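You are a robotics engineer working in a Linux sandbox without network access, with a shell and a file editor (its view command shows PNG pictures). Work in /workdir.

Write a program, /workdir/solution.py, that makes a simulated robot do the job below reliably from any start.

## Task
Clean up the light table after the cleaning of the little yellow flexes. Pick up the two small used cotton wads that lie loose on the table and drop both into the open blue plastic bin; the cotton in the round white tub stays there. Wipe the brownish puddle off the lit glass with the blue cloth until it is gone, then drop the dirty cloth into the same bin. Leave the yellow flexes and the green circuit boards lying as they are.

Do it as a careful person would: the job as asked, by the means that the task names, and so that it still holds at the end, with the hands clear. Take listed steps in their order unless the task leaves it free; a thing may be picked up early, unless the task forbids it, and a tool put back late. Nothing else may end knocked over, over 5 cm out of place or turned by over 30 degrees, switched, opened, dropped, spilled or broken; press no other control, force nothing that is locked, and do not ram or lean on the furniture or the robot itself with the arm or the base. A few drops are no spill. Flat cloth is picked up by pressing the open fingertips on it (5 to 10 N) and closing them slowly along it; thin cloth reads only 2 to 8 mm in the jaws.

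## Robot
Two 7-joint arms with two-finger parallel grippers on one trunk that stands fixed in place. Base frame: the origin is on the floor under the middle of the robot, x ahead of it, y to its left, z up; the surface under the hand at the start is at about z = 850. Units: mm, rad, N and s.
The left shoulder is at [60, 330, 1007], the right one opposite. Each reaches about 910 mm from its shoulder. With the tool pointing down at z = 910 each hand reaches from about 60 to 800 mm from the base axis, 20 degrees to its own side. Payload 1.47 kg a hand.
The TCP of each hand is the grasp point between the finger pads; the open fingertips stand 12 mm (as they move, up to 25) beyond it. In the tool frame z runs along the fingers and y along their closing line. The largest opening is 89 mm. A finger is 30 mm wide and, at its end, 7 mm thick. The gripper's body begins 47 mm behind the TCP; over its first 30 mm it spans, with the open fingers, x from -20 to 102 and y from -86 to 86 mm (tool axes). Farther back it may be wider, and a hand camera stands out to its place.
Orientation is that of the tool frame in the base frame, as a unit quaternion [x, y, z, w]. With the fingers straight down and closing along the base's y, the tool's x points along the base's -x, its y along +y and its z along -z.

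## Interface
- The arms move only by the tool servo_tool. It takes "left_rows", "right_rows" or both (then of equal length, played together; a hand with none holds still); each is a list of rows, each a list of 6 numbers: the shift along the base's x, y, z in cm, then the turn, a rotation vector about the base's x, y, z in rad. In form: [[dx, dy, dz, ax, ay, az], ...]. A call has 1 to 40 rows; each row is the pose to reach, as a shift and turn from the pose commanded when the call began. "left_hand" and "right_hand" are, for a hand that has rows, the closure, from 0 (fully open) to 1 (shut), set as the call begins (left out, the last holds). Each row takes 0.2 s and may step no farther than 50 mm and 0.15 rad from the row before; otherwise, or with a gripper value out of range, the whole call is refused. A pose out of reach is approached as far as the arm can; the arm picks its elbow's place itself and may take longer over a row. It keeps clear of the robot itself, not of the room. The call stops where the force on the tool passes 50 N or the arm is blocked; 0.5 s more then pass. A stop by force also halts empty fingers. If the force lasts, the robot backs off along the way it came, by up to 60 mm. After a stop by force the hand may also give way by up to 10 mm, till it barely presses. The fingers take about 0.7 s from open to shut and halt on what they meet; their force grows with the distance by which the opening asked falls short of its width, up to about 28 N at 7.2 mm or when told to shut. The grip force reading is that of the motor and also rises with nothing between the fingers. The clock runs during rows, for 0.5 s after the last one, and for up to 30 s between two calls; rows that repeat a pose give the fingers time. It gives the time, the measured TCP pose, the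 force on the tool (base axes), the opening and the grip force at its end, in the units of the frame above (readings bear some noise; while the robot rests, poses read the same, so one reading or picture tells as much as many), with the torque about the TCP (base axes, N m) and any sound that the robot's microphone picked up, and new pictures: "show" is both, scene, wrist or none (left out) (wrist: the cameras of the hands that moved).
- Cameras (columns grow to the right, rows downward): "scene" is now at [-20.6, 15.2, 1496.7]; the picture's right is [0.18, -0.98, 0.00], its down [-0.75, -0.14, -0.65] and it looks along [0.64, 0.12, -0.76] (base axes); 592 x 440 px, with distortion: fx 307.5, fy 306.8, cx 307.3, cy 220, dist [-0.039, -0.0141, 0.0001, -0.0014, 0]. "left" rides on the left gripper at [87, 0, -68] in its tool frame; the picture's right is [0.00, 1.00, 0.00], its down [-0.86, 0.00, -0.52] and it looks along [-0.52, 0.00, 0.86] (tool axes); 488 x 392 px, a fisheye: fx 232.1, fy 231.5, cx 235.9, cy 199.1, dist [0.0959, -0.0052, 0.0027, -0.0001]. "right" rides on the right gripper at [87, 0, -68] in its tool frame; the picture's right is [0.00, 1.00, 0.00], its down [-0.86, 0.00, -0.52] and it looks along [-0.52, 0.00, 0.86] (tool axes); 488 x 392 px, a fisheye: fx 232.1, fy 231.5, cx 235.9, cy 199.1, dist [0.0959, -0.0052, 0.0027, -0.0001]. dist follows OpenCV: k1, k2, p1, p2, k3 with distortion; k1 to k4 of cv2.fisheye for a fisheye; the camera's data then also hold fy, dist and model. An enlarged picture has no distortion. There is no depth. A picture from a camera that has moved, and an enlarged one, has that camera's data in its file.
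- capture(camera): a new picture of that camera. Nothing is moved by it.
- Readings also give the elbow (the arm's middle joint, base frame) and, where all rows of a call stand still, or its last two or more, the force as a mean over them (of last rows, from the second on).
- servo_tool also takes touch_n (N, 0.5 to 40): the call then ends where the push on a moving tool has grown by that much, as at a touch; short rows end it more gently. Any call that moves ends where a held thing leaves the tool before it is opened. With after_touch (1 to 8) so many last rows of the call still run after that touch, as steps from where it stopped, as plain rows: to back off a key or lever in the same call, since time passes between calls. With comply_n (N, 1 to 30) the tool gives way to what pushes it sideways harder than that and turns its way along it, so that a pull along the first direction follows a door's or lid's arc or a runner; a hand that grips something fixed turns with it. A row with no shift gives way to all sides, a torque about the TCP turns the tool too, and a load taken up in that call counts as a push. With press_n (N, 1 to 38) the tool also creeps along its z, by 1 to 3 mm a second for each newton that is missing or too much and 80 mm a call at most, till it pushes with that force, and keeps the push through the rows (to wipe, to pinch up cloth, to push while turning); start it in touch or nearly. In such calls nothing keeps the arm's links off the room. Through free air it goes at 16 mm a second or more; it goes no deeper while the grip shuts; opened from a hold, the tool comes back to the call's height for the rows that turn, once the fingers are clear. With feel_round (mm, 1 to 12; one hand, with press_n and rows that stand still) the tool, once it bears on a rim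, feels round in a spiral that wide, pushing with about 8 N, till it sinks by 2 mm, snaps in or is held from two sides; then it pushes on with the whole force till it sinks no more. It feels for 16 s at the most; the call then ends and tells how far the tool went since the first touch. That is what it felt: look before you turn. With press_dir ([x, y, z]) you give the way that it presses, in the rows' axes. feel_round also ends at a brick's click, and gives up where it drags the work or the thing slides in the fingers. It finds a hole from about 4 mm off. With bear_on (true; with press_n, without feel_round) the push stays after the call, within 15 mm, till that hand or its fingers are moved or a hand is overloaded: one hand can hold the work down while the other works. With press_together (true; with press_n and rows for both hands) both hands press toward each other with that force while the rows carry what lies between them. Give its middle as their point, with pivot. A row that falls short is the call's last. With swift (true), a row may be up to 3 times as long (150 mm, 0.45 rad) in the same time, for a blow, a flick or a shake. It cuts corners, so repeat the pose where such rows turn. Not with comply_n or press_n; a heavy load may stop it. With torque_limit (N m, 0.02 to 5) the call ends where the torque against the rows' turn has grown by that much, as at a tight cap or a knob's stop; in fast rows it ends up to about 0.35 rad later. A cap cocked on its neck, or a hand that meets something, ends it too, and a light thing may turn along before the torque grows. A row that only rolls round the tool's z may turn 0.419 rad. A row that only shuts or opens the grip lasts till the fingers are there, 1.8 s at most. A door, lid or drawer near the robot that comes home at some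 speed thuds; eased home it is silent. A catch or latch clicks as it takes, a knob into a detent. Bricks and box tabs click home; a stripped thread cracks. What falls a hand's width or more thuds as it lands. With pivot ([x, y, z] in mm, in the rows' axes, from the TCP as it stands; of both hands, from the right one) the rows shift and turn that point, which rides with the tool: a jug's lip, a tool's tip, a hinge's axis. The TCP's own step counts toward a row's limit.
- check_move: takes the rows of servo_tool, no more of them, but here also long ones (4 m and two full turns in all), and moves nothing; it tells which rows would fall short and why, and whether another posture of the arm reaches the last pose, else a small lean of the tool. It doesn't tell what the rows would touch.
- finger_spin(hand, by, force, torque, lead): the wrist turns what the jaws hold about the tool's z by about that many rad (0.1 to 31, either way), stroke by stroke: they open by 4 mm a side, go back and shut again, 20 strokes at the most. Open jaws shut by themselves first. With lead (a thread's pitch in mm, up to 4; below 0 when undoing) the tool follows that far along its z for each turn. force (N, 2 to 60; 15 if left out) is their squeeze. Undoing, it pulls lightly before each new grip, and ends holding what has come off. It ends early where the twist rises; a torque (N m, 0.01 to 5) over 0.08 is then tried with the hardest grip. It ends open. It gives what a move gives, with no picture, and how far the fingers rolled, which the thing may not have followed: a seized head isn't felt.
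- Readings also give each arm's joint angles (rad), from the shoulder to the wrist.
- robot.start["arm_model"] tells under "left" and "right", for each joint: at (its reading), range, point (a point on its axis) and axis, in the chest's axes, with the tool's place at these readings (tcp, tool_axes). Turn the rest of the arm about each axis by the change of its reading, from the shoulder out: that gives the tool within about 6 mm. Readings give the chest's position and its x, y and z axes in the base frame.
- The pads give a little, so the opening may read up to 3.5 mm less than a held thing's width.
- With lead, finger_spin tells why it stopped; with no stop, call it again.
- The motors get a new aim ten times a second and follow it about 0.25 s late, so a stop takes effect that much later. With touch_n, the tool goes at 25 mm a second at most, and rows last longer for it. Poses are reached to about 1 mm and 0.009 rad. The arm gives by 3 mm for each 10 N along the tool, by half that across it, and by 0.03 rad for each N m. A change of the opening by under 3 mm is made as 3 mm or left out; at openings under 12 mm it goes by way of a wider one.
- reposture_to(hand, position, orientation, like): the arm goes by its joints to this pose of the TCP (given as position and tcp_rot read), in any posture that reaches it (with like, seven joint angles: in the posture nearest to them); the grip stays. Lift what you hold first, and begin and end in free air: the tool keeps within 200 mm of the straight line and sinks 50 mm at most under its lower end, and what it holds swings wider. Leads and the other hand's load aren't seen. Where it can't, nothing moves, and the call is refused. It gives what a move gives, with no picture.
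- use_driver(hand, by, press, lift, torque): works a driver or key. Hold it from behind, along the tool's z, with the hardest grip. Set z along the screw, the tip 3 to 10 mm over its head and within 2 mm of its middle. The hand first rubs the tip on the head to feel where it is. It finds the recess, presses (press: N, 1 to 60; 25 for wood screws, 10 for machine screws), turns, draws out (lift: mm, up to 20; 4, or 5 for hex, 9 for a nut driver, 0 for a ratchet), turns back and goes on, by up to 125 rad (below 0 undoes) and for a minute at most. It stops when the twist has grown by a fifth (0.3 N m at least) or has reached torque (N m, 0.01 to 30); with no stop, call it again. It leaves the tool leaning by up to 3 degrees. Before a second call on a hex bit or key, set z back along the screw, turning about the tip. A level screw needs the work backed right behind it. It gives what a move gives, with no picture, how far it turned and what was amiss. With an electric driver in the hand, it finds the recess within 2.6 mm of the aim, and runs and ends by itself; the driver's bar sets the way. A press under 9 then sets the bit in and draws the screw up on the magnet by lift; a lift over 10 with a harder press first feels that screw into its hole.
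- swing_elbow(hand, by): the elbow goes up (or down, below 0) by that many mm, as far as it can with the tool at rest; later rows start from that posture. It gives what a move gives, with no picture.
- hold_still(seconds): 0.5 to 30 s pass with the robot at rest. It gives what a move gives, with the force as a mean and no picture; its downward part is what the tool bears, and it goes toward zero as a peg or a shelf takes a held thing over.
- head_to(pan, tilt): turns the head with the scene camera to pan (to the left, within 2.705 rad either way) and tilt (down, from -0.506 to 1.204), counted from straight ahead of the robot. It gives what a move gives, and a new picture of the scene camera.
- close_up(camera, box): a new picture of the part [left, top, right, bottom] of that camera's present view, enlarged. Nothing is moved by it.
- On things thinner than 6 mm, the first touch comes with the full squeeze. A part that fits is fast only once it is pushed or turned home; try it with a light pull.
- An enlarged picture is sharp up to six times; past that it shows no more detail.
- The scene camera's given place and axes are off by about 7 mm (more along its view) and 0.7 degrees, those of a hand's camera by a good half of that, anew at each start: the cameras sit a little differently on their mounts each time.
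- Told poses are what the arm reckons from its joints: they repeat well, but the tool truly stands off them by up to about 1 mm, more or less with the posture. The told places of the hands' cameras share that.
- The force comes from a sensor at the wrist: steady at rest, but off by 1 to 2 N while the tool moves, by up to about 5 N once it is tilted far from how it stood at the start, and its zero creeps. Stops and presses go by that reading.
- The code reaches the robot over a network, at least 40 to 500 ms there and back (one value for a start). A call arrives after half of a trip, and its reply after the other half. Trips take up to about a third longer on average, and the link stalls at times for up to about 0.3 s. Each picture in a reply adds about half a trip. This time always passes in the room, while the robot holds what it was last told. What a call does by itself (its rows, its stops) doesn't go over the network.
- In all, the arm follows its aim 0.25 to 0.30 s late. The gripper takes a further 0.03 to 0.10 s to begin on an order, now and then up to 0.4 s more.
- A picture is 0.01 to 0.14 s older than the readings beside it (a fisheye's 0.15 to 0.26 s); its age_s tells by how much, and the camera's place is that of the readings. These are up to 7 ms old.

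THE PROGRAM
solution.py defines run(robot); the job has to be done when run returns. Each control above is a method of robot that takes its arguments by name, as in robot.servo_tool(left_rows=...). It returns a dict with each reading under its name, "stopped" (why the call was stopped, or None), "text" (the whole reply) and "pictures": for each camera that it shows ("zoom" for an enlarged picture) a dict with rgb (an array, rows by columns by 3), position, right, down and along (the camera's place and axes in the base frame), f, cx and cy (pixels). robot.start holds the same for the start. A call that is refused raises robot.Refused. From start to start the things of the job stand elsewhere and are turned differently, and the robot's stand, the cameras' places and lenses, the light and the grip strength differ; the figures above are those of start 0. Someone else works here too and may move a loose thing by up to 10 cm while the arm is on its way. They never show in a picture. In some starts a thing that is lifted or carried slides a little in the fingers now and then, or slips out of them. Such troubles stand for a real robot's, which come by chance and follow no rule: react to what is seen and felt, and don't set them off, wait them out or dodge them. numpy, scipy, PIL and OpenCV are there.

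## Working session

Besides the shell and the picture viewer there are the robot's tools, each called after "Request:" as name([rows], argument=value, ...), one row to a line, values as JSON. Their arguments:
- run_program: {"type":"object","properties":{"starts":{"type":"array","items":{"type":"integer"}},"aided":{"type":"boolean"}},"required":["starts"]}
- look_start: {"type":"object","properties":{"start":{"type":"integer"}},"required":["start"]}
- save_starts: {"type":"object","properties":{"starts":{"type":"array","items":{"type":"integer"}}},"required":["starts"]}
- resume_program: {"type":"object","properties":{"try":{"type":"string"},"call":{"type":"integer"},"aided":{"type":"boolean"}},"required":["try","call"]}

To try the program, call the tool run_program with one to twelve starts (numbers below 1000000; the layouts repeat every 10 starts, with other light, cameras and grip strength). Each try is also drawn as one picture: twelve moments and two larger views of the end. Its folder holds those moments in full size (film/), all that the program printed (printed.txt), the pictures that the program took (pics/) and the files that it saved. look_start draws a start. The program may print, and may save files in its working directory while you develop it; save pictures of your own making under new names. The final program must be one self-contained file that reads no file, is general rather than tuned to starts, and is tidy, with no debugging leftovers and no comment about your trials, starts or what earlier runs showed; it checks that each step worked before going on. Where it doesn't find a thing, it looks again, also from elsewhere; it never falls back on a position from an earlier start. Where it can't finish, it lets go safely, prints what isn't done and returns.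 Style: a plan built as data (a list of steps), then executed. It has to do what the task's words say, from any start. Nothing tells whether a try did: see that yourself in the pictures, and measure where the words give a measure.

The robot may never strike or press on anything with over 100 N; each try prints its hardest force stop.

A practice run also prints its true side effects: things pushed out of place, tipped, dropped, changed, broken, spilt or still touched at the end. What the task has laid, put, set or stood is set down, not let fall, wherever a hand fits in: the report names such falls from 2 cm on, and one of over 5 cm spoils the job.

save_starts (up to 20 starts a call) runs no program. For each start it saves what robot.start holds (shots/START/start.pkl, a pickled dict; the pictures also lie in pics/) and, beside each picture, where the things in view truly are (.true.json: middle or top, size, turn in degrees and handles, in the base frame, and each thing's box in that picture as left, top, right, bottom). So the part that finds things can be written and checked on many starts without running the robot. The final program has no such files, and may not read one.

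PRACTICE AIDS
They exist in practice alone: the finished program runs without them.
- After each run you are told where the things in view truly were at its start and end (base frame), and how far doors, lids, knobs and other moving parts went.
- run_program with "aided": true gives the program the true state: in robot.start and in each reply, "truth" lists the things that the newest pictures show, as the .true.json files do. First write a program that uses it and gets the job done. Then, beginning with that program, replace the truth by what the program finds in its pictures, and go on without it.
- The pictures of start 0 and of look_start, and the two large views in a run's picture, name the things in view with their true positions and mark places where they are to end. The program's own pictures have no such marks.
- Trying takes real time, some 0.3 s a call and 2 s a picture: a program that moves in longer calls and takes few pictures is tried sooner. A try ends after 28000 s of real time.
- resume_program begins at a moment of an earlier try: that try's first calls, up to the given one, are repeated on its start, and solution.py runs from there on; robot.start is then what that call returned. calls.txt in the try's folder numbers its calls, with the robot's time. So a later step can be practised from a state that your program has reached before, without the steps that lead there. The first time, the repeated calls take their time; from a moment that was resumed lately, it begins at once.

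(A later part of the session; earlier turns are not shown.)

```bash
cd /workdir && cat src/10_head.py src/20_pictures.py && cat dev/trace.py | head -80
```

```text
"""Clean up the light table: bin the two loose cotton wads, wipe up the puddle, bin the cloth.

Lengths are in mm, angles in rad and forces in N; places are in the robot's base frame.
"""
import contextlib
import functools
import math
from collections import namedtuple
from itertools import chain, product

import cv2
import numpy as np
from scipy import ndimage
from scipy.optimize import minimize
from scipy.spatial import ConvexHull, cKDTree
from scipy.spatial.transform import Rotation

TABLE = 850.0                   # height of the glass and of the mat before it
WAD_COUNT = 2
WAD_Z = TABLE + 4               # height of a lying wad's middle
BIN_LENGTH, BIN_WIDTH, BIN_HEIGHT = 235.0, 150.0, 125.0
BIN_WALL = 11.0                 # thickness of its walls with their ledge
BIN_LIP = 62.0                  # height of the bin's low front wall
RIM = TABLE + BIN_HEIGHT
GLASS_CELL = 1.5                # grain of the maps of the glass


# ---------------------------------------------------------------- pictures

def project(pic, points):
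    """Columns and rows at which a picture shows these points; far negative if out of its view."""
    ray = np.asarray(points, float) - pic["position"]
    x, y, z = ray @ pic["right"], ray @ pic["down"], ray @ pic["along"]
    off = np.maximum(np.hypot(x, y), 1e-9)
    angle = np.arctan2(off, z)
    k = pic.get("dist")
    if pic.get("model") == "fisheye":
        in_view = angle < 1.08
        a2 = angle ** 2
        radius = angle * (1 + a2 * (k[0] + a2 * (k[1] + a2 * (k[2] + a2 * k[3]))))
        u, v = x / off * radius, y / off * radius
    else:
        in_view = angle < 0.95
        depth = np.where(in_view, z, 1e9)
        u, v = x / depth, y / depth
        if k is not None:
            r2 = u * u + v * v
            gain = 1 + r2 * (k[0] + r2 * (k[1] + r2 * k[4]))
            u, v = (u * gain + 2 * k[2] * u * v + k[3] * (r2 + 2 * u * u),
                    v * gain + 2 * k[3] * u * v + k[2] * (r2 + 2 * v * v))
    return (np.where(in_view, pic["f"] * u + pic["cx"], -999.0),
            np.where(in_view, pic.get("fy", pic["f"]) * v + pic["cy"], -999.0))


def in_the_clear(pic, u, v):
    """Which pixels are free of what a hand's camera sees of the hand itself, and of its blind corners."""
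    rows, columns = pic["rgb"].shape[:2]
    if pic.get("model") != "fisheye":
        return np.ones(np.shape(u), bool)
    return (v < 0.57 * rows) & (np.hypot(u - columns / 2, v - rows / 2) < 0.54 * columns)


def tones(rgb):
    """Log brightness, redness and blueness: differences of these do not depend on the exposure."""
    red, green, blue = np.moveaxis(np.log(rgb.astype(np.float32) + 6), -1, 0)
    return np.dstack([(red + green + blue) / 3, red - green, blue - green])


def disc(radius):
    size = 2 * int(round(radius)) + 1
    return cv2.getStructuringElement(cv2.MORPH_ELLIPSE, (size, size))


def opened(mask, radius):
    return cv2.morphologyEx(mask.astype(np.uint8), cv2.MORPH_OPEN, disc(radius)) > 0


def grown(mask, radius):
    return cv2.distanceTransform((~mask).astype(np.uint8), cv2.DIST_L2, 5) <= radius


def blobs(mask, least):
    """The connected parts of a mask that have at least so many cells, the largest first."""
    _, labels, stats, _ = cv2.connectedComponentsWithStats(mask.astype(np.uint8))
    order = 1 + np.argsort(-stats[1:, cv2.CC_STAT_AREA])
    return [labels == k for k in order if stats[k, cv2.CC_STAT_AREA] >= least]


def at_height(xy, z):
    xy = np.asarray(xy, float)
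    return np.concatenate([xy, np.full(xy.shape[:-1] + (1,), float(z))], axis=-1)


class TopView:
    """A picture redrawn on a level plane, in square cells, about a given middle."""

    def __init__(self, pic, middle, half, cell, z=TABLE):
        axes = [m + np.arange(-h, h, cell) for m, h in zip(middle, np.broadcast_to(half, 2))]
        self.xy = np.dstack(np.meshgrid(*axes, indexing="ij"))
        self.cell, self.eye = cell, pic["position"]
        u, v = (a.astype(np.float32) for a in project(pic, at_height(self.xy, z)))
        rows, columns = pic["rgb"].shape[:2]
        self.seen = (u > 0) & (v > 0) & (u < columns - 1) & (v < rows - 1) & in_the_clear(pic, u, v)
        self.rgb = cv2.remap(pic["rgb"], u, v, cv2.INTER_LINEAR, borderMode=cv2.BORDER_REPLICATE)
        self.tones = cv2.GaussianBlur(tones(self.rgb), (0, 0), max(0.8, 0.7 / cell))

    def lit(self):
        """Where the lit glass shows."""
        light = self.tones[..., 0]
        level = np.percentile(light[self.seen], 97) if self.seen.any() else 0.0
        return self.seen & (light > max(level - 0.42, math.log(115))) & (self.tones[..., 1] > -0.27)

    def sample(self, layer, xy):
        """The values of a layer at these places; nought outside the view."""
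        cells = (np.asarray(xy) - self.xy[0, 0]) / self.cell
        return ndimage.map_coordinates(layer.astype(np.float32), np.moveaxis(cells, -1, 0), order=0)



# development trace
import time as _time
def _log(*a):
    with open('log.txt', 'a') as f: _print(*a, file=f)
_call = Body.call
def _traced(self, control, **a):
    try: rep = _call(self, control, **a)
    except Setback as e:
        _log('   REFUSED', e); raise
    self.n = getattr(self, 'n', 0) + 1
    h = a.get('hand') or ('left' if 'left_rows' in a else 'right' if 'right_rows' in a else None)
    if h:
        o = {k: v for k, v in a.items() if k in ('touch_n', 'press_n', h + '_hand')}
        _log(f"{self.n} t={rep['t']} {control[:5]} {h} n={len(a.get(h + '_rows', []))} {o} p={self.pose(h)[:3].round(0)} {self.pose(h)[3:].round(2)} F={rep[h + '_wrist_force']} w={rep[h + '_grip_width']} gf={rep[h + '_finger_force']} el={rep[h + '_elbow'][2]:.0f} j={np.round(rep[h + '_joint angles'], 1).tolist()} {(rep['stopped'] or '')[:130]} {rep.get('sound', '')}")
    else: _log(self.n, control, a)
    for t in rep.get('truth', []):
        if 'fresh' not in t['name'] and 'wad' in t['name'] or 'bin' in t['name'] or 'cloth' in t['name']:
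            old = _seen.get(t['name'])
            if old is None or np.linalg.norm(np.subtract(old, t['centre'])) > 3: _log('      TRUTH', t['name'], t['centre'], t.get('yaw', ''))
            _seen[t['name']] = t['centre']
    return rep
_seen = {}
Body.call = _traced
def _brief(r):
    if isinstance(r, Bin): return f"Bin({r.middle.round(1)}, {math.degrees(r.heading) + 90:.0f})"
    if isinstance(r, Wad): return f"Wad({r.middle.round(1)} c={r.contrast:.1f} {r.width:.0f}x{r.length:.0f})"
    if isinstance(r, np.ndarray): return str(r.round(2).tolist()) if r.size < 10 else f"{len(r)} pts at {r.mean(axis=0).round(0) if len(r) else ''}"
    if isinstance(r, (list, tuple)): return '[' + ', '.join(map(_brief, r)) + ']'
    return str(r)[:60] if not isinstance(r, dict) else 'pic'
def _wrap(f, name):
    def g(*a, **k):
        t = _time.process_time()
        try: r = f(*a, **k)
        except Setback as e:
            _log('   >', name, 'SETBACK', e); raise
        _log('   >', name, _brief(r), f"({_time.process_time() - t:.1f}s)"); return r
    return g
for _n in ('find_bin', 'find_wads', 'find_cloths', 'cloth_over_rim', 'refit_bin', 'wads_on_floor', 'cloth_on_floor', 'plan_wad_grasp', 'plan_cloth_grasp', 'plan_drop', 'plan_wipe'):
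    globals()[_n] = _wrap(globals()[_n], _n)
for _n in ('measure_wad', 'inspect_glass', 'cloth_is_at', 'wad_is_at', 'pick_up_cloth'):
    setattr(Job, _n, _wrap(getattr(Job, _n), _n))
_print = print
def print(*a):
    _log('#####', *a); _print(*a)
```

```bash
cd /workdir && cat src/80_job.py
```

```text
# ---------------------------------------------------------------- the job

class Job:
    """What is known of the table, and the actions and checks that the plan is made of."""

    def __init__(self, robot):
        self.body = Body(robot)
        self.bin = None
        self.bin_from_head = None       # a rough place, but one that repeats while the bin stands still
        self.bin_is_measured = False    # from above, with a hand's camera
        self.bounds = None              # lowest and highest x and y of the table
        self.load = None                # what a hand holds
        self.aimed_at = []              # the places of the grasps so far
        self.sightings = []             # places where a wad was seen and which are still to be visited
        self.false_leads = []           # places where a close look showed none
        self.wads_lifted = self.wads_in_bin = 0
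        self.puddle = None              # the places that it covered at first
        self.liquid = None              # the places that are still wet
        self.things = None              # the places of what lies near the puddle
        self.cloth_in_bin = False

    # ---- looking over the table

    def get_ready(self):
        for hand in SIDE:
            self.body.make_ready(hand)
        self.survey()
        self.look_into_bin(self.hand_for(self.bin.middle))

    def park_hands(self):
        for hand in SIDE:
            self.body.park(hand)

    def survey(self):
        """With both arms aside, find the table and the bin with the head's camera."""
        self.park_hands()
        for pan, tilt in ((0.0, 0.85), (0.4, 0.9), (-0.4, 0.9)):
            pic = self.body.turn_head(pan, tilt)
            view = TopView(pic, (700, 100), (500, 1000), 4.0)
            glass = blobs(view.lit(), 30000 / view.cell ** 2)
            found = find_bin(pic)
            if glass and found:
                lit = view.xy[np.any(glass, axis=0)]
                self.bounds = np.array([lit.min(axis=0) - [340, 40], lit.max(axis=0) + 40])
                if not (self.bin_is_measured and self.bin_from_head.is_near(found, 12)):
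                    self.bin, self.bin_from_head, self.bin_is_measured = found, found, False
                return pic
        raise Setback("the lit table with the blue bin is not in view")

    def workable(self, xy):
        """Which places are on the table, outside the bin, and near enough to a shoulder."""
        near = [np.linalg.norm(xy - shoulder(hand)[:2], axis=-1) < 770 for hand in SIDE]
        on_top = ((xy > self.bounds[0]) & (xy < self.bounds[1])).all(axis=-1)
        return on_top & (near[0] | near[1]) & ~self.bin.holds(xy)

    def grid(self, step):
        places = np.array(list(product(*(np.arange(*ends, step) for ends in self.bounds.T))))
        return places[self.workable(places)]

    def head_views(self):
        """Enlarged views of the table from the head, the lit glass first."""
        for x, y in product((640, 330), (-10, 400, -420)):
            if self.workable(square((x, y), 170)[:, :2]).any():
                self.park_hands()
                try:
                    pic = self.body.close_up("scene", square((x, y), (190, 245)))
                except Setback:
                    continue
                yield TopView(pic, (x, y), (220, 270), 1.0, WAD_Z)

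    def hand_views(self):
        """Views from above with the hands' cameras: first round the bin, then all over the table."""
        sides = self.bin.world(np.array([[-1, 0], [0, 1], [0, -1], [1, 0]]) * [BIN_LENGTH + 90, BIN_WIDTH + 90] / 2)
        spots = sorted(sides[self.workable(sides)], key=lambda xy: -xy[0])
        spots += sorted(self.grid(200) + 90, key=lambda xy: (xy[1] < 0, abs(xy[1])))
        for xy in spots:
            hand = "left" if xy[1] > 0 else "right"
            try:
                self.body.travel(hand, plan_top_view(hand, xy, 320, self.body.pose(hand)[3], before=30))
            except Setback:
                continue
            yield TopView(self.body.picture(hand), xy, 240, 1.0, WAD_Z)

    def hand_for(self, *places):
        """The hand that best reaches these places and the bin, for which it can lean farther."""
        def strain(hand):
            reach = [np.linalg.norm(xy - shoulder(hand)[:2]) for xy in places]
            return max(*reach, np.linalg.norm(self.bin.middle - shoulder(hand)[:2]) - 100)
        return min(SIDE, key=strain)

    def look_into_bin(self, hand):
        """Measure the bin's place afresh from above it."""
        for _ in range(4):
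            self.body.travel(hand, plan_top_view(hand, self.bin.middle, 385, self.body.pose(hand)[3], before=62), 30)
            pic = self.body.picture(hand)
            found = refit_bin(pic, self.bin, True) if self.holds("cloth") else find_bin(pic)
            self.bin_is_measured = found is not None and found.is_near(self.bin, 40)
            if found is None:
                self.survey()
            else:
                self.bin = found
            if self.bin_is_measured:
                return
        raise Setback("the bin's place is unsure")

    def bin_floor(self, hand):
        """An enlarged view of the bin's floor from the hand that looks into it, and where the floor lies in it."""
        floor = self.bin.world(square((0, 0), (BIN_LENGTH / 2, BIN_WIDTH / 2))[:, :2])
        view = TopView(self.body.close_up(hand, at_height(floor, TABLE)), self.bin.middle, 145, 1.0, WAD_Z + 3)
        return view, self.bin.holds(view.xy) & view.seen

    # ---- picking up and letting go

    def approach(self, hand, plan, place, is_there):
        """Plan a grasp, go down till just above it and see that the thing is still there.

        Next to the bin, the bin is measured first. Two agreeing looks from above outweigh the look from close by.
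        """
        if self.bin.holds(place, 150) or not self.bin_is_measured:
            self.look_into_bin(hand)
        grasp = plan()
        self.body.travel(hand, grasp.hover, opening=grasp.opening)
        self.body.lower(hand, grasp.near)
        confirmed = close_to(place, self.aimed_at[-1:], 6)
        self.aimed_at.append(place)
        if not (confirmed or is_there()):
            raise Setback("what was to be picked up does not show between the fingers")
        return grasp

    def lift(self, load):
        """Take up what the fingers have shut on, by the way that they came."""
        self.load = load
        self.body.move(load.hand, [load.grasp.near], 10)
        self.body.move(load.hand, [load.grasp.hover], 15)
        self.body.rise(load.hand, load.hang)

    def holds(self, name):
        """Whether a hand holds that thing. Squeezed cotton is too thin to tell: it counts as held till let go."""
        if self.load and self.load.name == "cloth" and self.body.opening(self.load.hand) < 1.0:
            self.load = None
        return self.load is not None and self.load.name == name

    def check_load(self, load):
        if not self.holds(load.name):
            raise Setback(f"the {load.name} is not in the fingers")

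    def drop_in_bin(self, spots):
        """Carry the load over the bin, lower it in and let it go."""
        load, hand = self.load, self.load.hand
        if not self.bin_is_measured:
            self.look_into_bin(hand)
        hover, deep = plan_drop(hand, self.bin, self.body.pose(hand)[3], load, spots)
        self.body.travel(hand, hover, 25)
        self.check_load(load)
        found = refit_bin(self.body.picture(hand), self.bin, self.holds("cloth"))
        if found is None or not found.is_near(self.bin, 24):
            self.bin_is_measured = False
            raise Setback("the bin is not where it was")
        self.body.lower(hand, deep)
        self.body.let_go(hand)
        self.load = None
        self.body.move(hand, [hover], 20)

    def put_back(self):
        """Set the load down where it was picked up."""
        hand, grasp = self.load.hand, self.load.grasp
        self.carry(self.load, grasp.hover[:2], grasp.hover[3])
        self.body.move(hand, [grasp.hover, backed_off(grasp.touch, 12)], 10, touch_n=7)
        self.body.let_go(hand)
        self.load = None
        self.body.move(hand, [grasp.near, grasp.hover], 20)

    def carry(self, load, xy, yaw):
        pose = aloft(load.hand, xy, yaw, load.hang)
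        if pose is None:
            raise Setback("that place is out of reach")
        self.body.travel(load.hand, pose, 25)

    # ---- the wads

    def likely_wads(self):
        """Places that may hold a loose wad: the clear ones as they come into view, at last the doubtful ones."""
        while self.sightings:
            yield self.sightings.pop(0)
        self.survey()
        doubtful = []
        for view in chain(self.head_views(), self.hand_views()):
            for wad in find_wads(view):
                if not self.workable(wad.middle):
                    continue
                if wad.contrast > 2 and not close_to(wad.middle, self.false_leads, 25):
                    self.sightings.append(wad.middle)
                elif not close_to(wad.middle, [other.middle for other in doubtful], 25):
                    doubtful.append(wad)
            while self.sightings:
                yield self.sightings.pop(0)
        for wad in sorted(doubtful, key=lambda wad: -wad.contrast)[:6]:
            yield wad.middle

    def measure_wad(self, hand, guess):
        """A wad near a place and the things round it, or None.

        It is looked at from above with two yaws: their disagreement tells how the camera sits on the hand.
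        """
        looks = []
        for _ in range(5):
            view = self.look_down(hand, guess, unlike=looks[0][0] if looks else None)
            wad = self.nearest_wad(view, guess)
            if wad is None or np.linalg.norm(wad.middle - guess) > (15 if looks else 35):
                wad = wad or self.nearest_wad(TopView(self.body.picture(hand), guess, 160, 1.0, WAD_Z), guess)
                if wad is None:
                    return None
                guess, looks = wad.middle, []
                continue
            guess = wad.middle
            looks.append((self.body.pose(hand)[3], wad, self.body.rotation(hand).as_matrix()[:2, :2]))
            if len(looks) == 2:
                (_, first, axes1), (_, second, axes2) = looks
                shift = np.linalg.solve(axes1 - axes2, second.middle - first.middle)
                self.body.camera_shift[hand][:2] += shift
                things = view.xy[find_things(view) & (distance_from(view.xy, wad.points) > 4)]
                offset = axes2 @ shift
                return wad._replace(middle=wad.middle + offset, points=wad.points + offset), things[::5] + offset
        return None

    def look_down(self, hand, xy, unlike=None):
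        """An enlarged view of a place from straight above it."""
        self.body.travel(hand, plan_top_view(hand, xy, 250, self.body.pose(hand)[3], unlike=unlike))
        return TopView(self.body.close_up(hand, square(xy, 70)), xy, 75, 0.5, WAD_Z)

    def nearest_wad(self, view, xy):
        wads = [wad for wad in find_wads(view) if self.workable(wad.middle)]
        return min(wads, key=lambda wad: np.linalg.norm(wad.middle - xy), default=None)

    def find_a_wad(self):
        """The hand to use, a loose wad and the things round it; None if there is no loose wad."""
        for guess in self.likely_wads():
            hand = self.hand_for(guess)
            measured = self.measure_wad(hand, guess)
            if measured:
                return hand, *measured
            self.false_leads.append(guess)
        return None

    def wad_is_at(self, hand, xy):
        """Whether the wad still lies before the fingers; the slanting view tells its distance only roughly."""
        if self.bin.hides(self.body.lens(hand)["position"], xy):
            return True
        wad = self.nearest_wad(TopView(self.body.close_up(hand, square(xy, 45)), xy, 50, 0.5, WAD_Z), xy)
        return wad is not None and room_round(wad.middle[None], xy, self.body.pose(hand)[3], 18, 6) < 0

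    def pick_up_wad(self, hand, wad, things):
        self.sightings = [wad.middle] + [xy for xy in self.sightings if not close_to(xy, [wad.middle], 35)]
        grasp = self.approach(hand, lambda: plan_wad_grasp(hand, self.bin, wad, things), wad.middle,
                              lambda: self.wad_is_at(hand, wad.middle))
        self.body.touch_down(hand, grasp.touch, 4)
        self.body.grip(hand, 0, rows=5, press_n=2)
        self.lift(Load("wad", hand, grasp, 0.0, 0.0))
        if not self.body.holds_something(hand):
            still = self.nearest_wad(self.look_down(hand, wad.middle), wad.middle)
            if still is not None and np.linalg.norm(still.middle - wad.middle) < 30:
                self.load = None
                raise Setback("the wad did not come up")
        self.sightings.pop(0)
        self.wads_lifted += 1

    def bin_a_wad(self):
        before = self.wads_in_bin
        if not self.holds("wad"):
            found = self.find_a_wad()
            if found is None:
                self.count_wads(self.hand_for(self.bin.middle))
                if self.wads_in_bin <= before:
                    raise Setback("no loose wad is in view")
                return
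            self.pick_up_wad(*found)
        hand = self.load.hand
        self.drop_in_bin((25, 45, 5) if before else (-50, -30, -10))    # apart, so that they can be counted
        self.count_wads(hand)
        if self.wads_in_bin <= before:
            raise Setback("the wad is not to be seen in the bin")

    def count_wads(self, hand):
        self.look_into_bin(hand)
        self.wads_in_bin = min(wads_on_floor(*self.bin_floor(hand)), self.wads_lifted)

    # ---- the puddle

    def find_puddle(self):
        self.survey()
        for view in chain(self.head_views(), self.hand_views()):
            for part in blobs(find_liquid(view) & self.workable(view.xy), 450 / view.cell ** 2)[:2]:
                guess = view.xy[part].mean(axis=0)
                hand = self.hand_for(guess)
                self.body.park(OTHER[hand])
                self.inspect_glass(hand, guess)
                if len(self.liquid) * GLASS_CELL ** 2 > 800:
                    self.puddle = self.liquid
                    return
        raise Setback("no puddle is in view")

    def inspect_glass(self, hand, middle):
        """Look at the glass round a place with a hand's camera, and note the liquid and the things there."""
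        self.body.fly(hand, plan_glass_view(hand, self.bin, middle))
        view = TopView(self.body.close_up(hand, square(middle + [40, 0], (110, 150))), middle, 200, GLASS_CELL)
        off = np.linalg.norm(view.xy - middle, axis=-1)
        wet = (find_liquid(view) & (off < 130)) | (find_specks(view) & (off < 95))
        if view.sample(view.lit() | wet, square(middle, 25)[:, :2]).mean() < 0.6:
            raise Setback("the glass is hidden there")
        self.liquid = view.xy[np.any([wet & False] + blobs(wet, 25 / GLASS_CELL ** 2), axis=0)]
        self.things = view.xy[find_things(view) & ~grown(wet, 4)][::5]

    def wipe(self):
        if self.puddle is None:
            self.find_puddle()
        middle = self.puddle.mean(axis=0)
        if not self.holds("cloth"):
            self.pick_up_cloth(then=[middle])
        load, hand = self.load, self.load.hand
        if not self.bin_is_measured:
            self.look_into_bin(hand)
        stops = plan_wipe(hand, self.bin, load, self.liquid, self.things)
        first = (stops[0] + stops[-1]) / 2
        self.carry(load, first[:2] + away_from(self.bin, first[:2]), first[3])
        self.check_load(load)
        self.body.lower(hand, backed_off(first, 22))
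        self.check_load(load)
        self.body.touch_down(hand, first, 16)
        lanes = [stops[k:k + 2] for k in range(0, len(stops), 2)]
        way = [stop for k, lane in enumerate(lanes) for stop in (lane[::-1] if k % 2 else lane)]
        for stop in (way + way[-2:0:-1]) * math.ceil(4 / len(lanes)) + [way[0], first]:
            pose = np.r_[stop[:2], self.body.pose(hand)[2], stop[3:]]
            stopped = self.body.move(hand, [pose], 11, press_n=6)
            self.check_load(load)
            if stopped:
                raise Setback(f"the wiping was interrupted ({stopped})")
        self.body.rise(hand, load.hang)
        aside = (330, 260 * SIDE[hand])
        yaw = min(yaws_for(hand, aside), key=lambda yaw: abs(yaw - first[3]))
        self.carry(load, aside, yaw)
        self.inspect_glass(OTHER[hand], middle)
        if len(self.liquid):
            raise Setback("some of the puddle is left")

    def glass_is_clean(self):
        return self.puddle is not None and not len(self.liquid)

    # ---- the cloth

    def likely_cloths(self):
        """Places where the cloth may lie, as the head and then the hands see them."""
        head = TopView(self.survey(), self.bounds.mean(axis=0), np.ptp(self.bounds, axis=0) / 2, 2.0, TABLE + 2)
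        if not self.bin_is_measured:
            self.look_into_bin(self.hand_for(self.bin.middle))
        for view in chain([head], self.hand_views()):
            view.seen &= self.workable(view.xy)
            for cloth in find_cloths(view, self.bin_from_head if view is head else self.bin)[:3]:
                yield cloth.mean(axis=0)

    def measure_cloth(self, hand, guess):
        """The cloth near a place and the things round it, seen from above; or None."""
        for _ in range(3):
            self.body.travel(hand, plan_top_view(hand, guess, 300, self.body.pose(hand)[3], before=60))
            view = TopView(self.body.picture(hand), guess, 230, 1.5, TABLE + 2)
            cloths = [cloth for cloth in find_cloths(view, self.bin) if self.workable(cloth.mean(axis=0))]
            if not cloths:
                return None
            shift, guess = np.linalg.norm(cloths[0].mean(axis=0) - guess), cloths[0].mean(axis=0)
            if shift < 30:
                break
        return cloths[0], view.xy[find_things(view) & (distance_from(view.xy, cloths[0]) > 4)][::3]

    def find_the_cloth(self, then):
        """The hand that best takes the cloth and then reaches the given places, the cloth, and the things round it."""
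        for guess in self.likely_cloths():
            hand = self.hand_for(guess, *then)
            with contextlib.suppress(Setback):
                measured = self.measure_cloth(hand, guess)
                if measured:
                    return hand, *measured
        raise Setback("the cloth is not in view")

    def pick_up_cloth(self, then=()):
        if self.load:
            self.put_back()
        hand, cloth, things = self.find_the_cloth(then)
        grasp = self.approach(hand, lambda: plan_cloth_grasp(hand, self.bin, cloth, things), cloth.mean(axis=0),
                              lambda: self.cloth_is_at(hand, cloth))
        self.body.touch_down(hand, grasp.touch, 18)
        for opening in [*np.arange(grasp.opening, 25, -13), 22, 12, 0]:
            self.body.grip(hand, opening, press_n=7)
        offsets = cloth - grasp.touch[:2]
        self.lift(Load("cloth", hand, grasp, 10 + np.linalg.norm(offsets, axis=1).max() * 0.8,
                       np.abs(offsets @ unit(grasp.touch[3])).max()))
        self.body.grip(hand, 0)
        self.check_load(self.load)

    def cloth_is_at(self, hand, cloth):
        """Whether the cloth, as far as the hand's camera sees it, still covers these places."""
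        view = TopView(self.body.picture(hand), cloth.mean(axis=0), 170, 2.0, TABLE + 2)
        clear = view.seen & ~self.bin.hides(view.eye, view.xy, 12)
        expected, seen = (distance_from(view.xy, cloth) < 2) & clear, opened(cloth_shows(view, self.bin), 3) & clear
        return (expected & seen).sum() > 0.7 * (expected | seen).sum()

    def bin_the_cloth(self):
        if not self.holds("cloth"):
            self.survey()
            if self.look_for_cloth_in_bin(self.hand_for(self.bin.middle)):
                return
            self.pick_up_cloth()
        hand = self.load.hand
        self.drop_in_bin((-8, -25, 15))
        if not self.look_for_cloth_in_bin(hand):
            raise Setback("the cloth is not to be seen in the bin")

    def look_for_cloth_in_bin(self, hand):
        """Whether the cloth lies in the bin, with none of it over the rim."""
        self.look_into_bin(hand)
        around = TopView(self.body.picture(hand), self.bin.middle, 220, 1.5)
        self.cloth_in_bin = cloth_on_floor(*self.bin_floor(hand)) and not cloth_over_rim(around, self.bin)
        return self.cloth_in_bin

    # ---- between tries and at the end

    def recover(self):
        """Bring the hands back into the free air, and see whether the bin still stands where it did."""
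        for hand in SIDE:
            self.body.rise(hand, self.load.hang if self.load and self.load.hand == hand else 0.0)
        self.survey()

    def clear_hands(self):
        if self.load and self.holds(self.load.name):
            self.put_back()
        self.park_hands()

    def hands_are_clear(self):
        return self.load is None and len(self.body.parked) == len(SIDE)


def close_to(xy, places, distance):
    return any(np.linalg.norm(xy - place) < distance for place in places)


def distance_from(xy, points):
    return cKDTree(points).query(xy, distance_upper_bound=30)[0]
```

```bash
cd /workdir && cat src/60_geometry.py src/65_planning.py
```

```text
# ---------------------------------------------------------------- the hand's shape and reach
# A pose is [x, y, z, yaw, lean x, lean y]: the TCP's place, the hand's turn about the vertical,
# and the way and the angle by which the fingers point off straight down.

SIDE = {"left": 1, "right": -1}
OTHER = {"left": "right", "right": "left"}
DOWN = Rotation.from_quat([0, 1, 0, 0])
CAMERA = np.array([87.0, 0.0, -68.0])       # in the tool frame
FULL_OPENING = 89.0
ARM_STRETCH = 636.0                         # from shoulder to wrist, with a little in reserve
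WRIST_BEHIND, WRIST_ASIDE = 247.0, 76.0     # the wrist's offset from the TCP
ALOFT = RIM + 30                            # a travelling hand keeps all of itself and its load above this


def pose_at(xy, z, yaw, lean=(0, 0)):
    return np.array([xy[0], xy[1], z, yaw, lean[0], lean[1]], float)


def attitude(pose):
    return Rotation.from_rotvec([pose[5], -pose[4], 0]) * Rotation.from_rotvec([0, 0, pose[3]]) * DOWN


def lean_of(direction):
    level = np.hypot(*direction[:2])
    return direction[:2] / max(level, 1e-9) * math.atan2(level, -direction[2])


def unit(angle):
    return np.array([math.cos(angle), math.sin(angle)])


def shoulder(hand):
    return np.array([60.0, 330.0 * SIDE[hand], 1007.0])


def twist(hand, xy, yaw):
    """The angle of the arm's last joint for a yaw at a place, with the elbow up."""
    x, y = np.asarray(xy)[:2] - shoulder(hand)[:2]
    return SIDE[hand] * (yaw - math.atan2(y, x)) - math.pi


def wrist_strain(hand, xy, yaw):
    """A cost that reaches 1 where the last joint can turn no farther."""
    return (twist(hand, xy, yaw) / 2.95) ** 4


def yaws_for(hand, xy, step=math.pi / 12, phase=0.0):
    """The yaws, a step apart, that the wrist can take at a place."""
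    count = int(3 * math.pi / step)
    yaws = phase % step + step * np.arange(-count, count + 1)
    return [yaw for yaw in yaws if wrist_strain(hand, xy, yaw) <= 1]


def in_reach(hand, pose):
    axis = attitude(pose).apply([0, 0, 1])
    flange = pose[:3] - WRIST_BEHIND * axis - shoulder(hand)
    along = flange @ axis
    return math.hypot(along, np.linalg.norm(flange - along * axis) - WRIST_ASIDE) <= ARM_STRETCH


def leaned_to_reach(hand, pose, most=1.05):
    """The pose with the least outward lean added that brings it into reach, or None."""
    outward = pose[:2] - shoulder(hand)[:2]
    for extra in np.arange(0, most + 1e-6, 0.035):
        leaned = pose + np.r_[0, 0, 0, 0, extra * outward / np.linalg.norm(outward)]
        if in_reach(hand, leaned):
            return leaned
    return None


def tip_length(opening):
    """How far the fingertips stand beyond the TCP."""
    return float(np.interp(opening, [0, 22, 45, 67, 89], [24.8, 25.5, 23.8, 19.7, 12.4]))


@functools.lru_cache(maxsize=None)
def hand_shape(opening):
    """Points on the outside of the hand in the tool frame; the fingertips' corners come first."""
    tip, finger, knuckle = tip_length(opening), opening / 2 + 8, 49 + 0.41 * opening
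    points = [[x, y, tip] for x, y in product((-16, 16), (-finger, finger))]
    parts = [(tip - 9, tip - 45, (-16, 16), finger + 7),        # from z, to z, span in x, half width in y
             (tip - 45, tip - 57, (-14, 14), finger + 17),
             (tip - 57, tip - 95, (-10, 10), knuckle + 4),
             (-45, -80, (-28, 28), 52),                         # the body
             (-80, -110, (-32, 32), 52),
             (-110, -190, (-39, 39), 54),
             (-190, -250, (-56, 56), 56),
             (-80, -128, (-59, -30), 18),                       # the block on its back
             (-110, -135, (30, 48), 7),                         # the camera and its stalk
             (-99, -125, (48, 64), 7),
             (-88, -115, (64, 80), 7),
             (-62, -102, (72, 111), 16)]
    for front, back, (x0, x1), half in parts:
        xs, ys = np.linspace(x0, x1, 2 + int((x1 - x0) / 14)), np.linspace(-half, half, 2 + int(half / 7))
        rim = [(x, y) for x, y in product(xs, ys) if x in (x0, x1) or abs(y) == half]
        points += [[x, y, z] for z in np.linspace(front, back, 2 + int((front - back) / 16)) for x, y in rim]
    return np.array(points)


def hand_points(pose, opening):
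    return pose[:3] + attitude(pose).apply(hand_shape(round(opening)))


def on_table(xy, yaw, lean, opening):
    """The pose in which the fingertips, with their middle over xy, just touch the table."""
    pose = pose_at(xy, 0, yaw, lean)
    tips = attitude(pose).apply(hand_shape(round(opening))[:4])
    pose[:2] -= tips[:, :2].mean(axis=0)
    pose[2] = TABLE - tips[:, 2].min()
    return pose


def backed_off(pose, distance):
    return pose - np.r_[attitude(pose).apply([0, 0, distance]), 0, 0, 0]


def aloft(hand, xy, yaw, hang=0.0):
    """A pose in reach over a place, with the hand and what hangs from it above the bin; or None."""
    z = ALOFT + max(hang, 26)
    for _ in range(6):
        pose = leaned_to_reach(hand, pose_at(xy, z, yaw))
        if pose is None:
            return None
        short = ALOFT - hand_points(pose, 45)[:, 2].min()
        if short < 1:
            return pose
        z += short + 2
    return None


def looking(eye, target, yaw, ahead):
    """The pose that puts the hand's camera at an eye point, the target that angle ahead of the fingers' way."""
    pose = pose_at(eye, eye[2], yaw, lean_of(target - eye) - ahead * unit(yaw))
    pose[:3] -= attitude(pose).apply(CAMERA)
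    return pose


def between(poses, step, turn=0.13):
    """The poses along straight lines through the given ones, no farther apart than a step and a turn."""
    path = []
    for a, b in zip(poses, poses[1:]):
        angle = abs(b[3] - a[3]) + np.linalg.norm(b[4:] - a[4:])
        count = max(1, math.ceil(np.linalg.norm(b[:3] - a[:3]) / step), math.ceil(angle / turn))
        path += [a + (b - a) * k / count for k in range(1, count + 1)]
    return path


# ---------------------------------------------------------------- choosing poses

class Setback(Exception):
    """Something did not go as planned; the step may be tried again."""


Grasp = namedtuple("Grasp", "hover near touch opening")
Load = namedtuple("Load", "name hand grasp hang half_length")   # it hangs so far down and so far along the tool's x
LEANS = [np.zeros(2)] + [angle * unit(k * math.pi / 6) for angle in (0.12, 0.22, 0.33, 0.45) for k in range(12)]
TIP_LEANS = np.array(list(product(np.arange(-8, 9) * 0.055, (0, -0.1, 0.1))))    # along and across the fingers' width
RELEASE = 45.0                  # the opening with which a load is let go
BIN_GAP = 6.0                   # the least room that is left between the hand and the bin


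def bin_room(bin_, poses, opening):
    return min(bin_.distance(hand_points(pose, opening)).min() for pose in poses)


def crowding(room, enough):
    """A cost that grows from 0 to 1 as the room shrinks from enough to nothing, and on beyond that."""
    return max(0.0, 1 - room / enough) ** 2


def room_round(things, xy, yaw, half_length, half_width):
    """Distance of the nearest thing from a rectangle under the hand; negative inside it."""
    if not len(things):
        return 1e3
    offsets = things - xy
    beyond = np.abs(np.c_[offsets @ unit(yaw), offsets @ unit(yaw + math.pi / 2)]) - [half_length, half_width]
    return float((np.linalg.norm(np.maximum(beyond, 0), axis=1) + np.minimum(beyond.max(axis=1), 0)).min())


def best_grasp(hand, bin_, options, aim):
    """Of the options (cost, place, yaw, opening), leaned as needed, the best that clears the bin on its way.

    A lean costs the more, the higher it lifts the fingertips off the table at the place aimed at.
    """
    along, across = TIP_LEANS.T
    costs = np.array([cost + 2 * np.hypot(along, across)
                      + (16 * abs(along) + (aim - xy) @ unit(yaw) * along + (opening / 2 + 8) * abs(across)) ** 2 / 6
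                      for cost, xy, yaw, opening in options])
    best, best_cost = None, math.inf
    for k, m in zip(*np.unravel_index(np.argsort(costs, axis=None), costs.shape)):
        if costs[k, m] >= min(best_cost, 25):
            break
        _, xy, yaw, opening = options[k]
        touch = on_table(xy, yaw, along[m] * unit(yaw) + across[m] * unit(yaw + math.pi / 2), opening)
        near = backed_off(touch, 24)
        room = bin_room(bin_, [touch], opening)
        if room < BIN_GAP or costs[k, m] + 4 * crowding(room, 30) >= best_cost or not in_reach(hand, near):
            continue
        for hover in ways_down(hand, bin_, near):
            on_the_way = min(room, bin_room(bin_, between([hover, near], 10), opening))
            cost = costs[k, m] + 4 * crowding(on_the_way, 30)
            if on_the_way >= BIN_GAP and cost < best_cost:
                best, best_cost = Grasp(hover, near, touch, opening), cost
    if best is None:
        raise Setback("there is no room for the hand there")
    return best


def ways_down(hand, bin_, near):
    """Poses above the bin from which to come down: along the fingers, from beside the bin, or straight."""
    behind = backed_off(near, (ALOFT - hand_points(near, 45)[:, 2].min()) / math.cos(np.linalg.norm(near[4:])))
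    poses = [behind] + [aloft(hand, near[:2] + aside, near[3]) for aside in (away_from(bin_, near[:2]), 0)]
    return [pose for pose in poses if pose is not None and in_reach(hand, pose)]


def away_from(bin_, xy):
    """A shift off the bin's wall for a place that is close to it."""
    half = np.array([BIN_LENGTH, BIN_WIDTH]) / 2
    outward = xy - bin_.world(np.clip(bin_.local(xy), -half, half))
    gap = np.linalg.norm(outward)
    return outward / max(gap, 1e-6) * np.clip(70 - gap, 0, 40)


def plan_wad_grasp(hand, bin_, wad, things):
    """Fingers on both sides of the wad, as far as can be from the things beside it."""
    options = []
    for yaw in yaws_for(hand, wad.middle, phase=bin_.heading):
        along, across = unit(yaw), unit(yaw + math.pi / 2)
        spread = (wad.points - wad.middle) @ across
        middle = wad.middle + across * (spread.max() + spread.min()) / 2
        for shift, slack in product((0, -3, 3, -6, 6, -9, 9), (9, 5)):
            xy, opening = middle + shift * along, np.ptp(spread) + 2 * slack
            room = room_round(things, xy, yaw, 16, opening / 2 + 8)
            cost = (6 * crowding(room, 10) + 0.012 * shift ** 2 + 0.1 * (9 - slack) + 0.01 * opening
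                    + wrist_strain(hand, xy, yaw))
            options.append((cost, xy, yaw, opening))
    return best_grasp(hand, bin_, options, wad.middle)


def plan_cloth_grasp(hand, bin_, cloth, things):
    """A pinch in the cloth's middle, across its narrowest way where there is room for that."""
    middle = cloth[np.argmin(np.linalg.norm(cloth - cloth.mean(axis=0), axis=1))]
    edge = math.radians(cv2.minAreaRect(cloth.astype(np.float32))[2])
    options = []
    for yaw in yaws_for(hand, middle, phase=edge):
        breadth = np.ptp(cloth @ unit(yaw + math.pi / 2))
        for shift, opening in product([(0, 0), (12, 0), (-12, 0), (0, 12), (0, -12)], (FULL_OPENING, 70, 45)):
            xy = middle + shift
            room = room_round(things, xy, yaw, 16, opening / 2 + 8)
            cost = (0.016 * breadth + 0.04 * np.linalg.norm(shift) + 0.03 * (FULL_OPENING - opening)
                    + 6 * crowding(room, 10) + wrist_strain(hand, xy, yaw))
            options.append((cost, xy, yaw, opening))
    return best_grasp(hand, bin_, options, middle)


def plan_drop(hand, bin_, yaw_now, load, spots):
    """The poses over the bin and as deep in it as the hand fits; a long load lies along the bin.

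    The spots are distances from the bin's middle toward its low end, the most wanted first.
    """
    best, best_cost = None, math.inf
    step = math.pi if load.half_length else math.pi / 2
    for (rank, spot), skew in product(enumerate(spots), (0, -0.25, 0.25)):
        xy = bin_.world([spot, 0])
        for yaw in yaws_for(hand, xy, step, bin_.heading + skew):
            hover = aloft(hand, xy, yaw, load.hang)
            for tip_z in np.arange(RIM - 65, ALOFT, 10) if hover is not None else ():
                pose = leaned_to_reach(hand, pose_at(xy, tip_z + 25, yaw))
                if pose is None:
                    continue
                pose[:2] -= attitude(pose).apply([0, 0, 25])[:2]
                cost = (tip_z / 50 + 2 * rank + 3 * abs(skew) + 3 * np.linalg.norm(pose[4:])
                        + 0.25 * abs(yaw - yaw_now) + wrist_strain(hand, xy, yaw))
                if cost < best_cost and bin_room(bin_, between([hover, pose], 20), RELEASE) >= 16:
                    best, best_cost = (hover, pose), cost
    if best is None:
        raise Setback("the bin is out of reach")
    return best


def plan_wipe(hand, bin_, load, liquid, things):
    """Lanes across the liquid, broadside on, that keep the hand off the bin and the cloth off the things."""
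    middle = liquid.mean(axis=0)
    best, best_cost = None, math.inf
    for yaw, (inset, overrun) in product(yaws_for(hand, middle), [(15, 5), (22, -5), (30, -15), (45, -25)]):
        axes = np.array([unit(yaw), unit(yaw + math.pi / 2)])
        local = (liquid - middle) @ axes.T
        centre = (local.min(axis=0) + local.max(axis=0)) / 2
        half = np.maximum(np.ptp(local, axis=0) / 2 + [-inset, overrun], [0, 15])
        lanes = np.linspace(-half[0], half[0], 1 + math.ceil(2 * half[0] / 22))
        stops = np.array([[lane, end * half[1]] for lane in lanes for end in (-1, 1)])
        for shift in [np.zeros(2)] + [12 * unit(k * math.pi / 2) for k in range(4)]:
            places = middle + shift + (centre + stops) @ axes
            missed = (np.abs(local - centre - shift @ axes.T) > half + [25, 10]).any(axis=1).mean()
            room = room_round(things, places.mean(axis=0), yaw, half[0] + load.half_length, half[1] + 50)
            rough = 5 * missed + 6 * crowding(room, 20) + wrist_strain(hand, middle, yaw)
            for lean in LEANS:
                cost = rough + 6 * np.linalg.norm(lean)
                if cost >= best_cost:
                    break
                poses = [on_table(xy, yaw, lean, 7) for xy in places]
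                room = bin_room(bin_, [poses[k] for k in (0, 1, -2, -1)], 7)
                cost += 4 * crowding(room, 45)
                if (room >= 2 * BIN_GAP and cost < best_cost
                        and all(in_reach(hand, backed_off(pose, 30)) for pose in poses)):
                    best, best_cost = poses, cost
    if best is None:
        raise Setback("there is no room to wipe")
    return best


def plan_glass_view(hand, bin_, middle):
    """A slanting look from the robot's side: only so does the lamp shine behind the front of the glass."""
    spots = np.array([middle + step for step in product(range(-45, 46, 15), repeat=2) if np.hypot(*step) < 50])
    best, best_cost = None, math.inf
    for slant, aside, height in product((0.9, 0.75, 0.6, 0.45, 0.3), range(-360, 361, 90), (270, 330)):
        eye = np.r_[middle + [-slant * height, aside], TABLE + height]
        rough = 12 * bin_.hides(eye, spots).mean() + 8 * (0.9 - slant) + abs(aside) / 500 + height / 500
        for yaw in yaws_for(hand, eye, math.pi / 6) if rough < best_cost else ():
            pose = looking(eye, at_height(middle, TABLE), yaw, 0.3)
            lean = np.linalg.norm(pose[4:])
            cost = rough + lean + max(0, -SIDE[hand] * pose[1]) / 100 + wrist_strain(hand, pose, yaw) / 2
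            if (cost < best_cost and lean < 0.9 and in_reach(hand, pose)
                    and hand_points(pose, FULL_OPENING)[:, 2].min() > ALOFT):
                best, best_cost = pose, cost
    if best is None:
        raise Setback("the glass cannot be seen from anywhere")
    return best


def plan_top_view(hand, xy, height, yaw_now, before=0.0, unlike=None):
    """A look down on a place, if wanted with a yaw that is unlike a given one by a quarter turn or more."""
    best, best_cost = None, math.inf
    for yaw in yaws_for(hand, xy):
        pose = leaned_to_reach(hand, pose_at(xy + (CAMERA[0] - before) * unit(yaw), TABLE + height + CAMERA[2], yaw))
        if pose is None or (unlike is not None and math.cos(yaw - unlike) > 0.05):
            continue
        strain = wrist_strain(hand, pose, yaw)
        cost = 8 * np.linalg.norm(pose[4:]) + 0.3 * abs(yaw - yaw_now) + strain
        if cost < best_cost and strain <= 1 and hand_points(pose, 45)[:, 2].min() > ALOFT - 5:
            best, best_cost = pose, cost
    if best is None:
        raise Setback("that place is out of reach")
    return best
```

```bash
cd /workdir && cat src/70_body.py src/90_plan.py
```

```text
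# ---------------------------------------------------------------- moving and looking

class Body:
    """The robot's controls in terms of poses, with its latest readings."""

    def __init__(self, robot):
        self.robot = robot
        self.readings = dict(robot.start)
        self.camera_shift = {hand: np.zeros(3) for hand in SIDE}    # of each hand's camera, in the tool frame
        self.parked = set()
        self.empty_grip = {}                                        # each hand's opening and force, shut on nothing

    def call(self, control, **arguments):
        try:
            reply = getattr(self.robot, control)(**arguments)
        except self.robot.Refused as refusal:
            raise Setback(f"{control} was refused: {refusal}") from refusal
        self.readings.update(reply)
        return reply

    def rotation(self, hand):
        return Rotation.from_quat(self.readings[hand + "_tcp_rot"])

    def joint(self, hand, number):
        return self.readings[hand + "_joint angles"][number - 1]

    def opening(self, hand):
        return self.readings[hand + "_grip_width"]

    def squeeze(self, hand):
        return self.readings[hand + "_finger_force"]

    def holds_something(self, hand):
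        """Whether the shut fingers read wider or harder than they do with nothing between them."""
        opening, squeeze = self.empty_grip[hand]
        return self.opening(hand) > opening + 1.0 or self.squeeze(hand) > 1.1 * squeeze

    def pose(self, hand):
        position, rotation = self.readings[hand + "_position"], self.rotation(hand)
        lean = lean_of(rotation.apply([0, 0, 1]))
        yaw = (Rotation.from_rotvec([-lean[1], lean[0], 0]) * rotation * DOWN.inv()).as_rotvec()[2]
        yaw += SIDE[hand] * 2 * math.pi * round((self.joint(hand, 7) - twist(hand, position, yaw)) / (2 * math.pi))
        return pose_at(position, position[2], yaw, lean)

    def rows(self, hand, path):
        origin, back = self.pose(hand)[:3], self.rotation(hand).inv()
        return [np.r_[(pose[:3] - origin) / 10, (attitude(pose) * back).as_rotvec()].tolist() for pose in path]

    def legs(self, hand, poses, step):
        """The way through the poses, cut into pieces that fit one call each."""
        path = between([self.pose(hand)] + list(poses), step)
        count = math.ceil(len(path) / 38) if abs(path[-1][3] - path[0][3]) < 2.8 else math.ceil(len(path) / 20)
        return [list(leg) + [leg[-1]] for leg in np.array_split(path, count)]

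    def move(self, hand, poses, step=40.0, opening=None, **options):
        """Go straight through the poses; gives why the arm stopped early, or None."""
        self.parked.discard(hand)
        if opening is not None:
            options[hand + "_hand"] = closure(opening)
        for leg in self.legs(hand, poses, step):
            stopped = self.call("servo_tool", **{hand + "_rows": self.rows(hand, leg)}, **options)["stopped"]
            if stopped:
                return stopped
        return None

    def grip(self, hand, opening, rows=3, **options):
        self.call("servo_tool", **{hand + "_rows": [[0.0] * 6] * rows, hand + "_hand": closure(opening)}, **options)

    def miss(self, hand, pose):
        """How far the hand is from a pose, a turn counted at 100 mm from the TCP."""
        angle = (attitude(pose) * self.rotation(hand).inv()).magnitude()
        return np.linalg.norm(self.pose(hand)[:3] - pose[:3]) + 100 * angle

    def travel(self, hand, pose, step=40.0, opening=None):
        """Go to a pose in the free air above the bin, with the other hand out of the way."""
        self.park(OTHER[hand])
        self.fly(hand, pose, step, opening)

    def fly(self, hand, pose, step=40.0, opening=None, within=10):
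        for _ in range(3):
            stopped = self.move(hand, [pose], step, opening)
            self.raise_elbow(hand)
            if self.miss(hand, pose) < within:
                return
        raise Setback(f"the {hand} arm does not get there ({stopped})")

    def raise_elbow(self, hand):
        """A high elbow stays off the bin and keeps the shoulder's joints far from their stops."""
        if abs(math.sin(self.joint(hand, 3))) > 0.3:
            self.call("swing_elbow", hand=hand, by=200)

    def is_wound_up(self, hand):
        return abs(self.joint(hand, 3)) > 1.7

    def rise(self, hand, hang=0.0):
        """Back out along the fingers and go up, till the hand and its load are above the bin."""
        pose = self.pose(hand)
        if min(hand_points(pose, self.opening(hand))[:, 2].min(), pose[2] - hang) < ALOFT - 10:
            out = backed_off(pose, 25)
            top = aloft(hand, out[:2], pose[3], hang)
            upright = pose_at(out, max(out[2], ALOFT + max(hang, 26)), pose[3], pose[4:])
            self.move(hand, [out, upright if top is None or in_reach(hand, upright) else top], 20)

    def park(self, hand, opening=None):
        if hand in self.parked:
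            return
        rest = pose_at([290, 450 * SIDE[hand]], 1190, 2.0 * SIDE[hand])
        self.rise(hand)
        self.fly(hand, rest, 45, opening, within=100)
        if self.is_wound_up(hand):
            with contextlib.suppress(Setback):
                self.call("reposture_to", hand=hand, position=rest[:3].tolist(),
                          orientation=attitude(rest).as_quat().tolist(), like=[-0.5, -0.65, 0, 1.9, 0, 1.8, -1.6])
        self.parked.add(hand)

    def make_ready(self, hand):
        """Park a hand and feel its empty grip."""
        self.park(hand, opening=0)
        self.grip(hand, 0)
        self.empty_grip[hand] = self.opening(hand), self.squeeze(hand)

    def lower(self, hand, pose):
        """Go down gently, and stop at anything that is in the way."""
        stopped = self.move(hand, [pose], 10, touch_n=7)
        if self.miss(hand, pose) > 8:
            raise Setback(f"the {hand} hand met something on its way down ({stopped})")

    def touch_down(self, hand, pose, give):
        """Feel for the table, on which the fingers stand in that pose; it may be met up to `give` higher."""
        for _ in range(2):
            stopped = self.move(hand, [backed_off(pose, -8)], 2, touch_n=2.5)
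            if self.pose(hand)[2] - pose[2] < give and stopped:
                return
        raise Setback("the fingers did not meet the table where it should be")

    def let_go(self, hand):
        """Open by steps. Cotton may cling to a pad: shutting the fingers once more tells of that and frees it."""
        for _ in range(4):
            for opening in (14, 28, RELEASE):
                self.grip(hand, opening, rows=2)
            self.grip(hand, 0, rows=5)
            if not self.holds_something(hand):
                break
        self.grip(hand, RELEASE)

    def picture(self, camera):
        return self.corrected(camera, self.call("capture", camera=camera)["pictures"][camera])

    def close_up(self, camera, points):
        """An enlarged picture of the part of a camera's view that shows these points."""
        whole = self.lens(camera)
        u, v = project(whole, points)
        rows, columns = whole["rgb"].shape[:2]
        u, v = u[u > -900], v[u > -900]
        if len(u) < 2:
            raise Setback("the place is not in the camera's view")
        box = np.clip([u.min(), v.min(), u.max(), v.max()], 0, [columns, rows] * 2).round().astype(int)
        if min(box[2:] - box[:2]) < 20:
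            raise Setback("the place is not in the camera's view")
        return self.corrected(camera, self.call("close_up", camera=camera, box=box.tolist())["pictures"]["zoom"])

    def lens(self, camera):
        """A camera's data for where it is now, without taking a picture."""
        if camera == "scene":
            return self.head_picture
        start = self.robot.start
        pic = dict(start["pictures"][camera])
        turn = self.rotation(camera) * Rotation.from_quat(start[camera + "_tcp_rot"]).inv()
        pic.update({axis: turn.apply(pic[axis]) for axis in ("right", "down", "along")})
        pic["position"] = self.pose(camera)[:3] + self.rotation(camera).apply(CAMERA)
        return pic

    def corrected(self, camera, pic):
        if camera == "scene":
            return pic
        return dict(pic, position=pic["position"] + self.rotation(camera).apply(self.camera_shift[camera]))

    def turn_head(self, pan, tilt):
        self.head_picture = self.call("head_to", pan=pan, tilt=tilt)["pictures"]["scene"]
        return self.head_picture


def closure(opening):
    return float(np.clip(1 - opening / FULL_OPENING, 0, 1))


def square(xy, half, z=TABLE):
    return at_height(np.asarray(xy) + np.asarray(half) * np.array(list(product((-1, 0, 1), repeat=2))), z)


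# ---------------------------------------------------------------- the plan

Step = namedtuple("Step", "aim action done tries")

PLAN = [
    Step("the bin is found", Job.get_ready, lambda job: job.bin_is_measured, 3),
    Step("the first cotton wad is in the bin", Job.bin_a_wad, lambda job: job.wads_in_bin >= 1, 6),
    Step("the second cotton wad is in the bin", Job.bin_a_wad, lambda job: job.wads_in_bin >= WAD_COUNT, 6),
    Step("the puddle is wiped off the glass", Job.wipe, Job.glass_is_clean, 7),
    Step("the cloth is in the bin", Job.bin_the_cloth, lambda job: job.cloth_in_bin, 6),
    Step("the hands are clear", Job.clear_hands, Job.hands_are_clear, 2),
]


def carry_out(job, step):
    """Try a step till its check holds; gives whether it does."""
    for attempt in range(step.tries):
        if step.done(job):
            break
        try:
            if attempt:
                job.recover()
            step.action(job)
        except Setback as setback:
            print(f"Setback: {setback}.")
    return step.done(job)


def run(robot):
    job = Job(robot)
    for step in PLAN:
        print("Done:" if carry_out(job, step) else "NOT done:", step.aim + ".")
```

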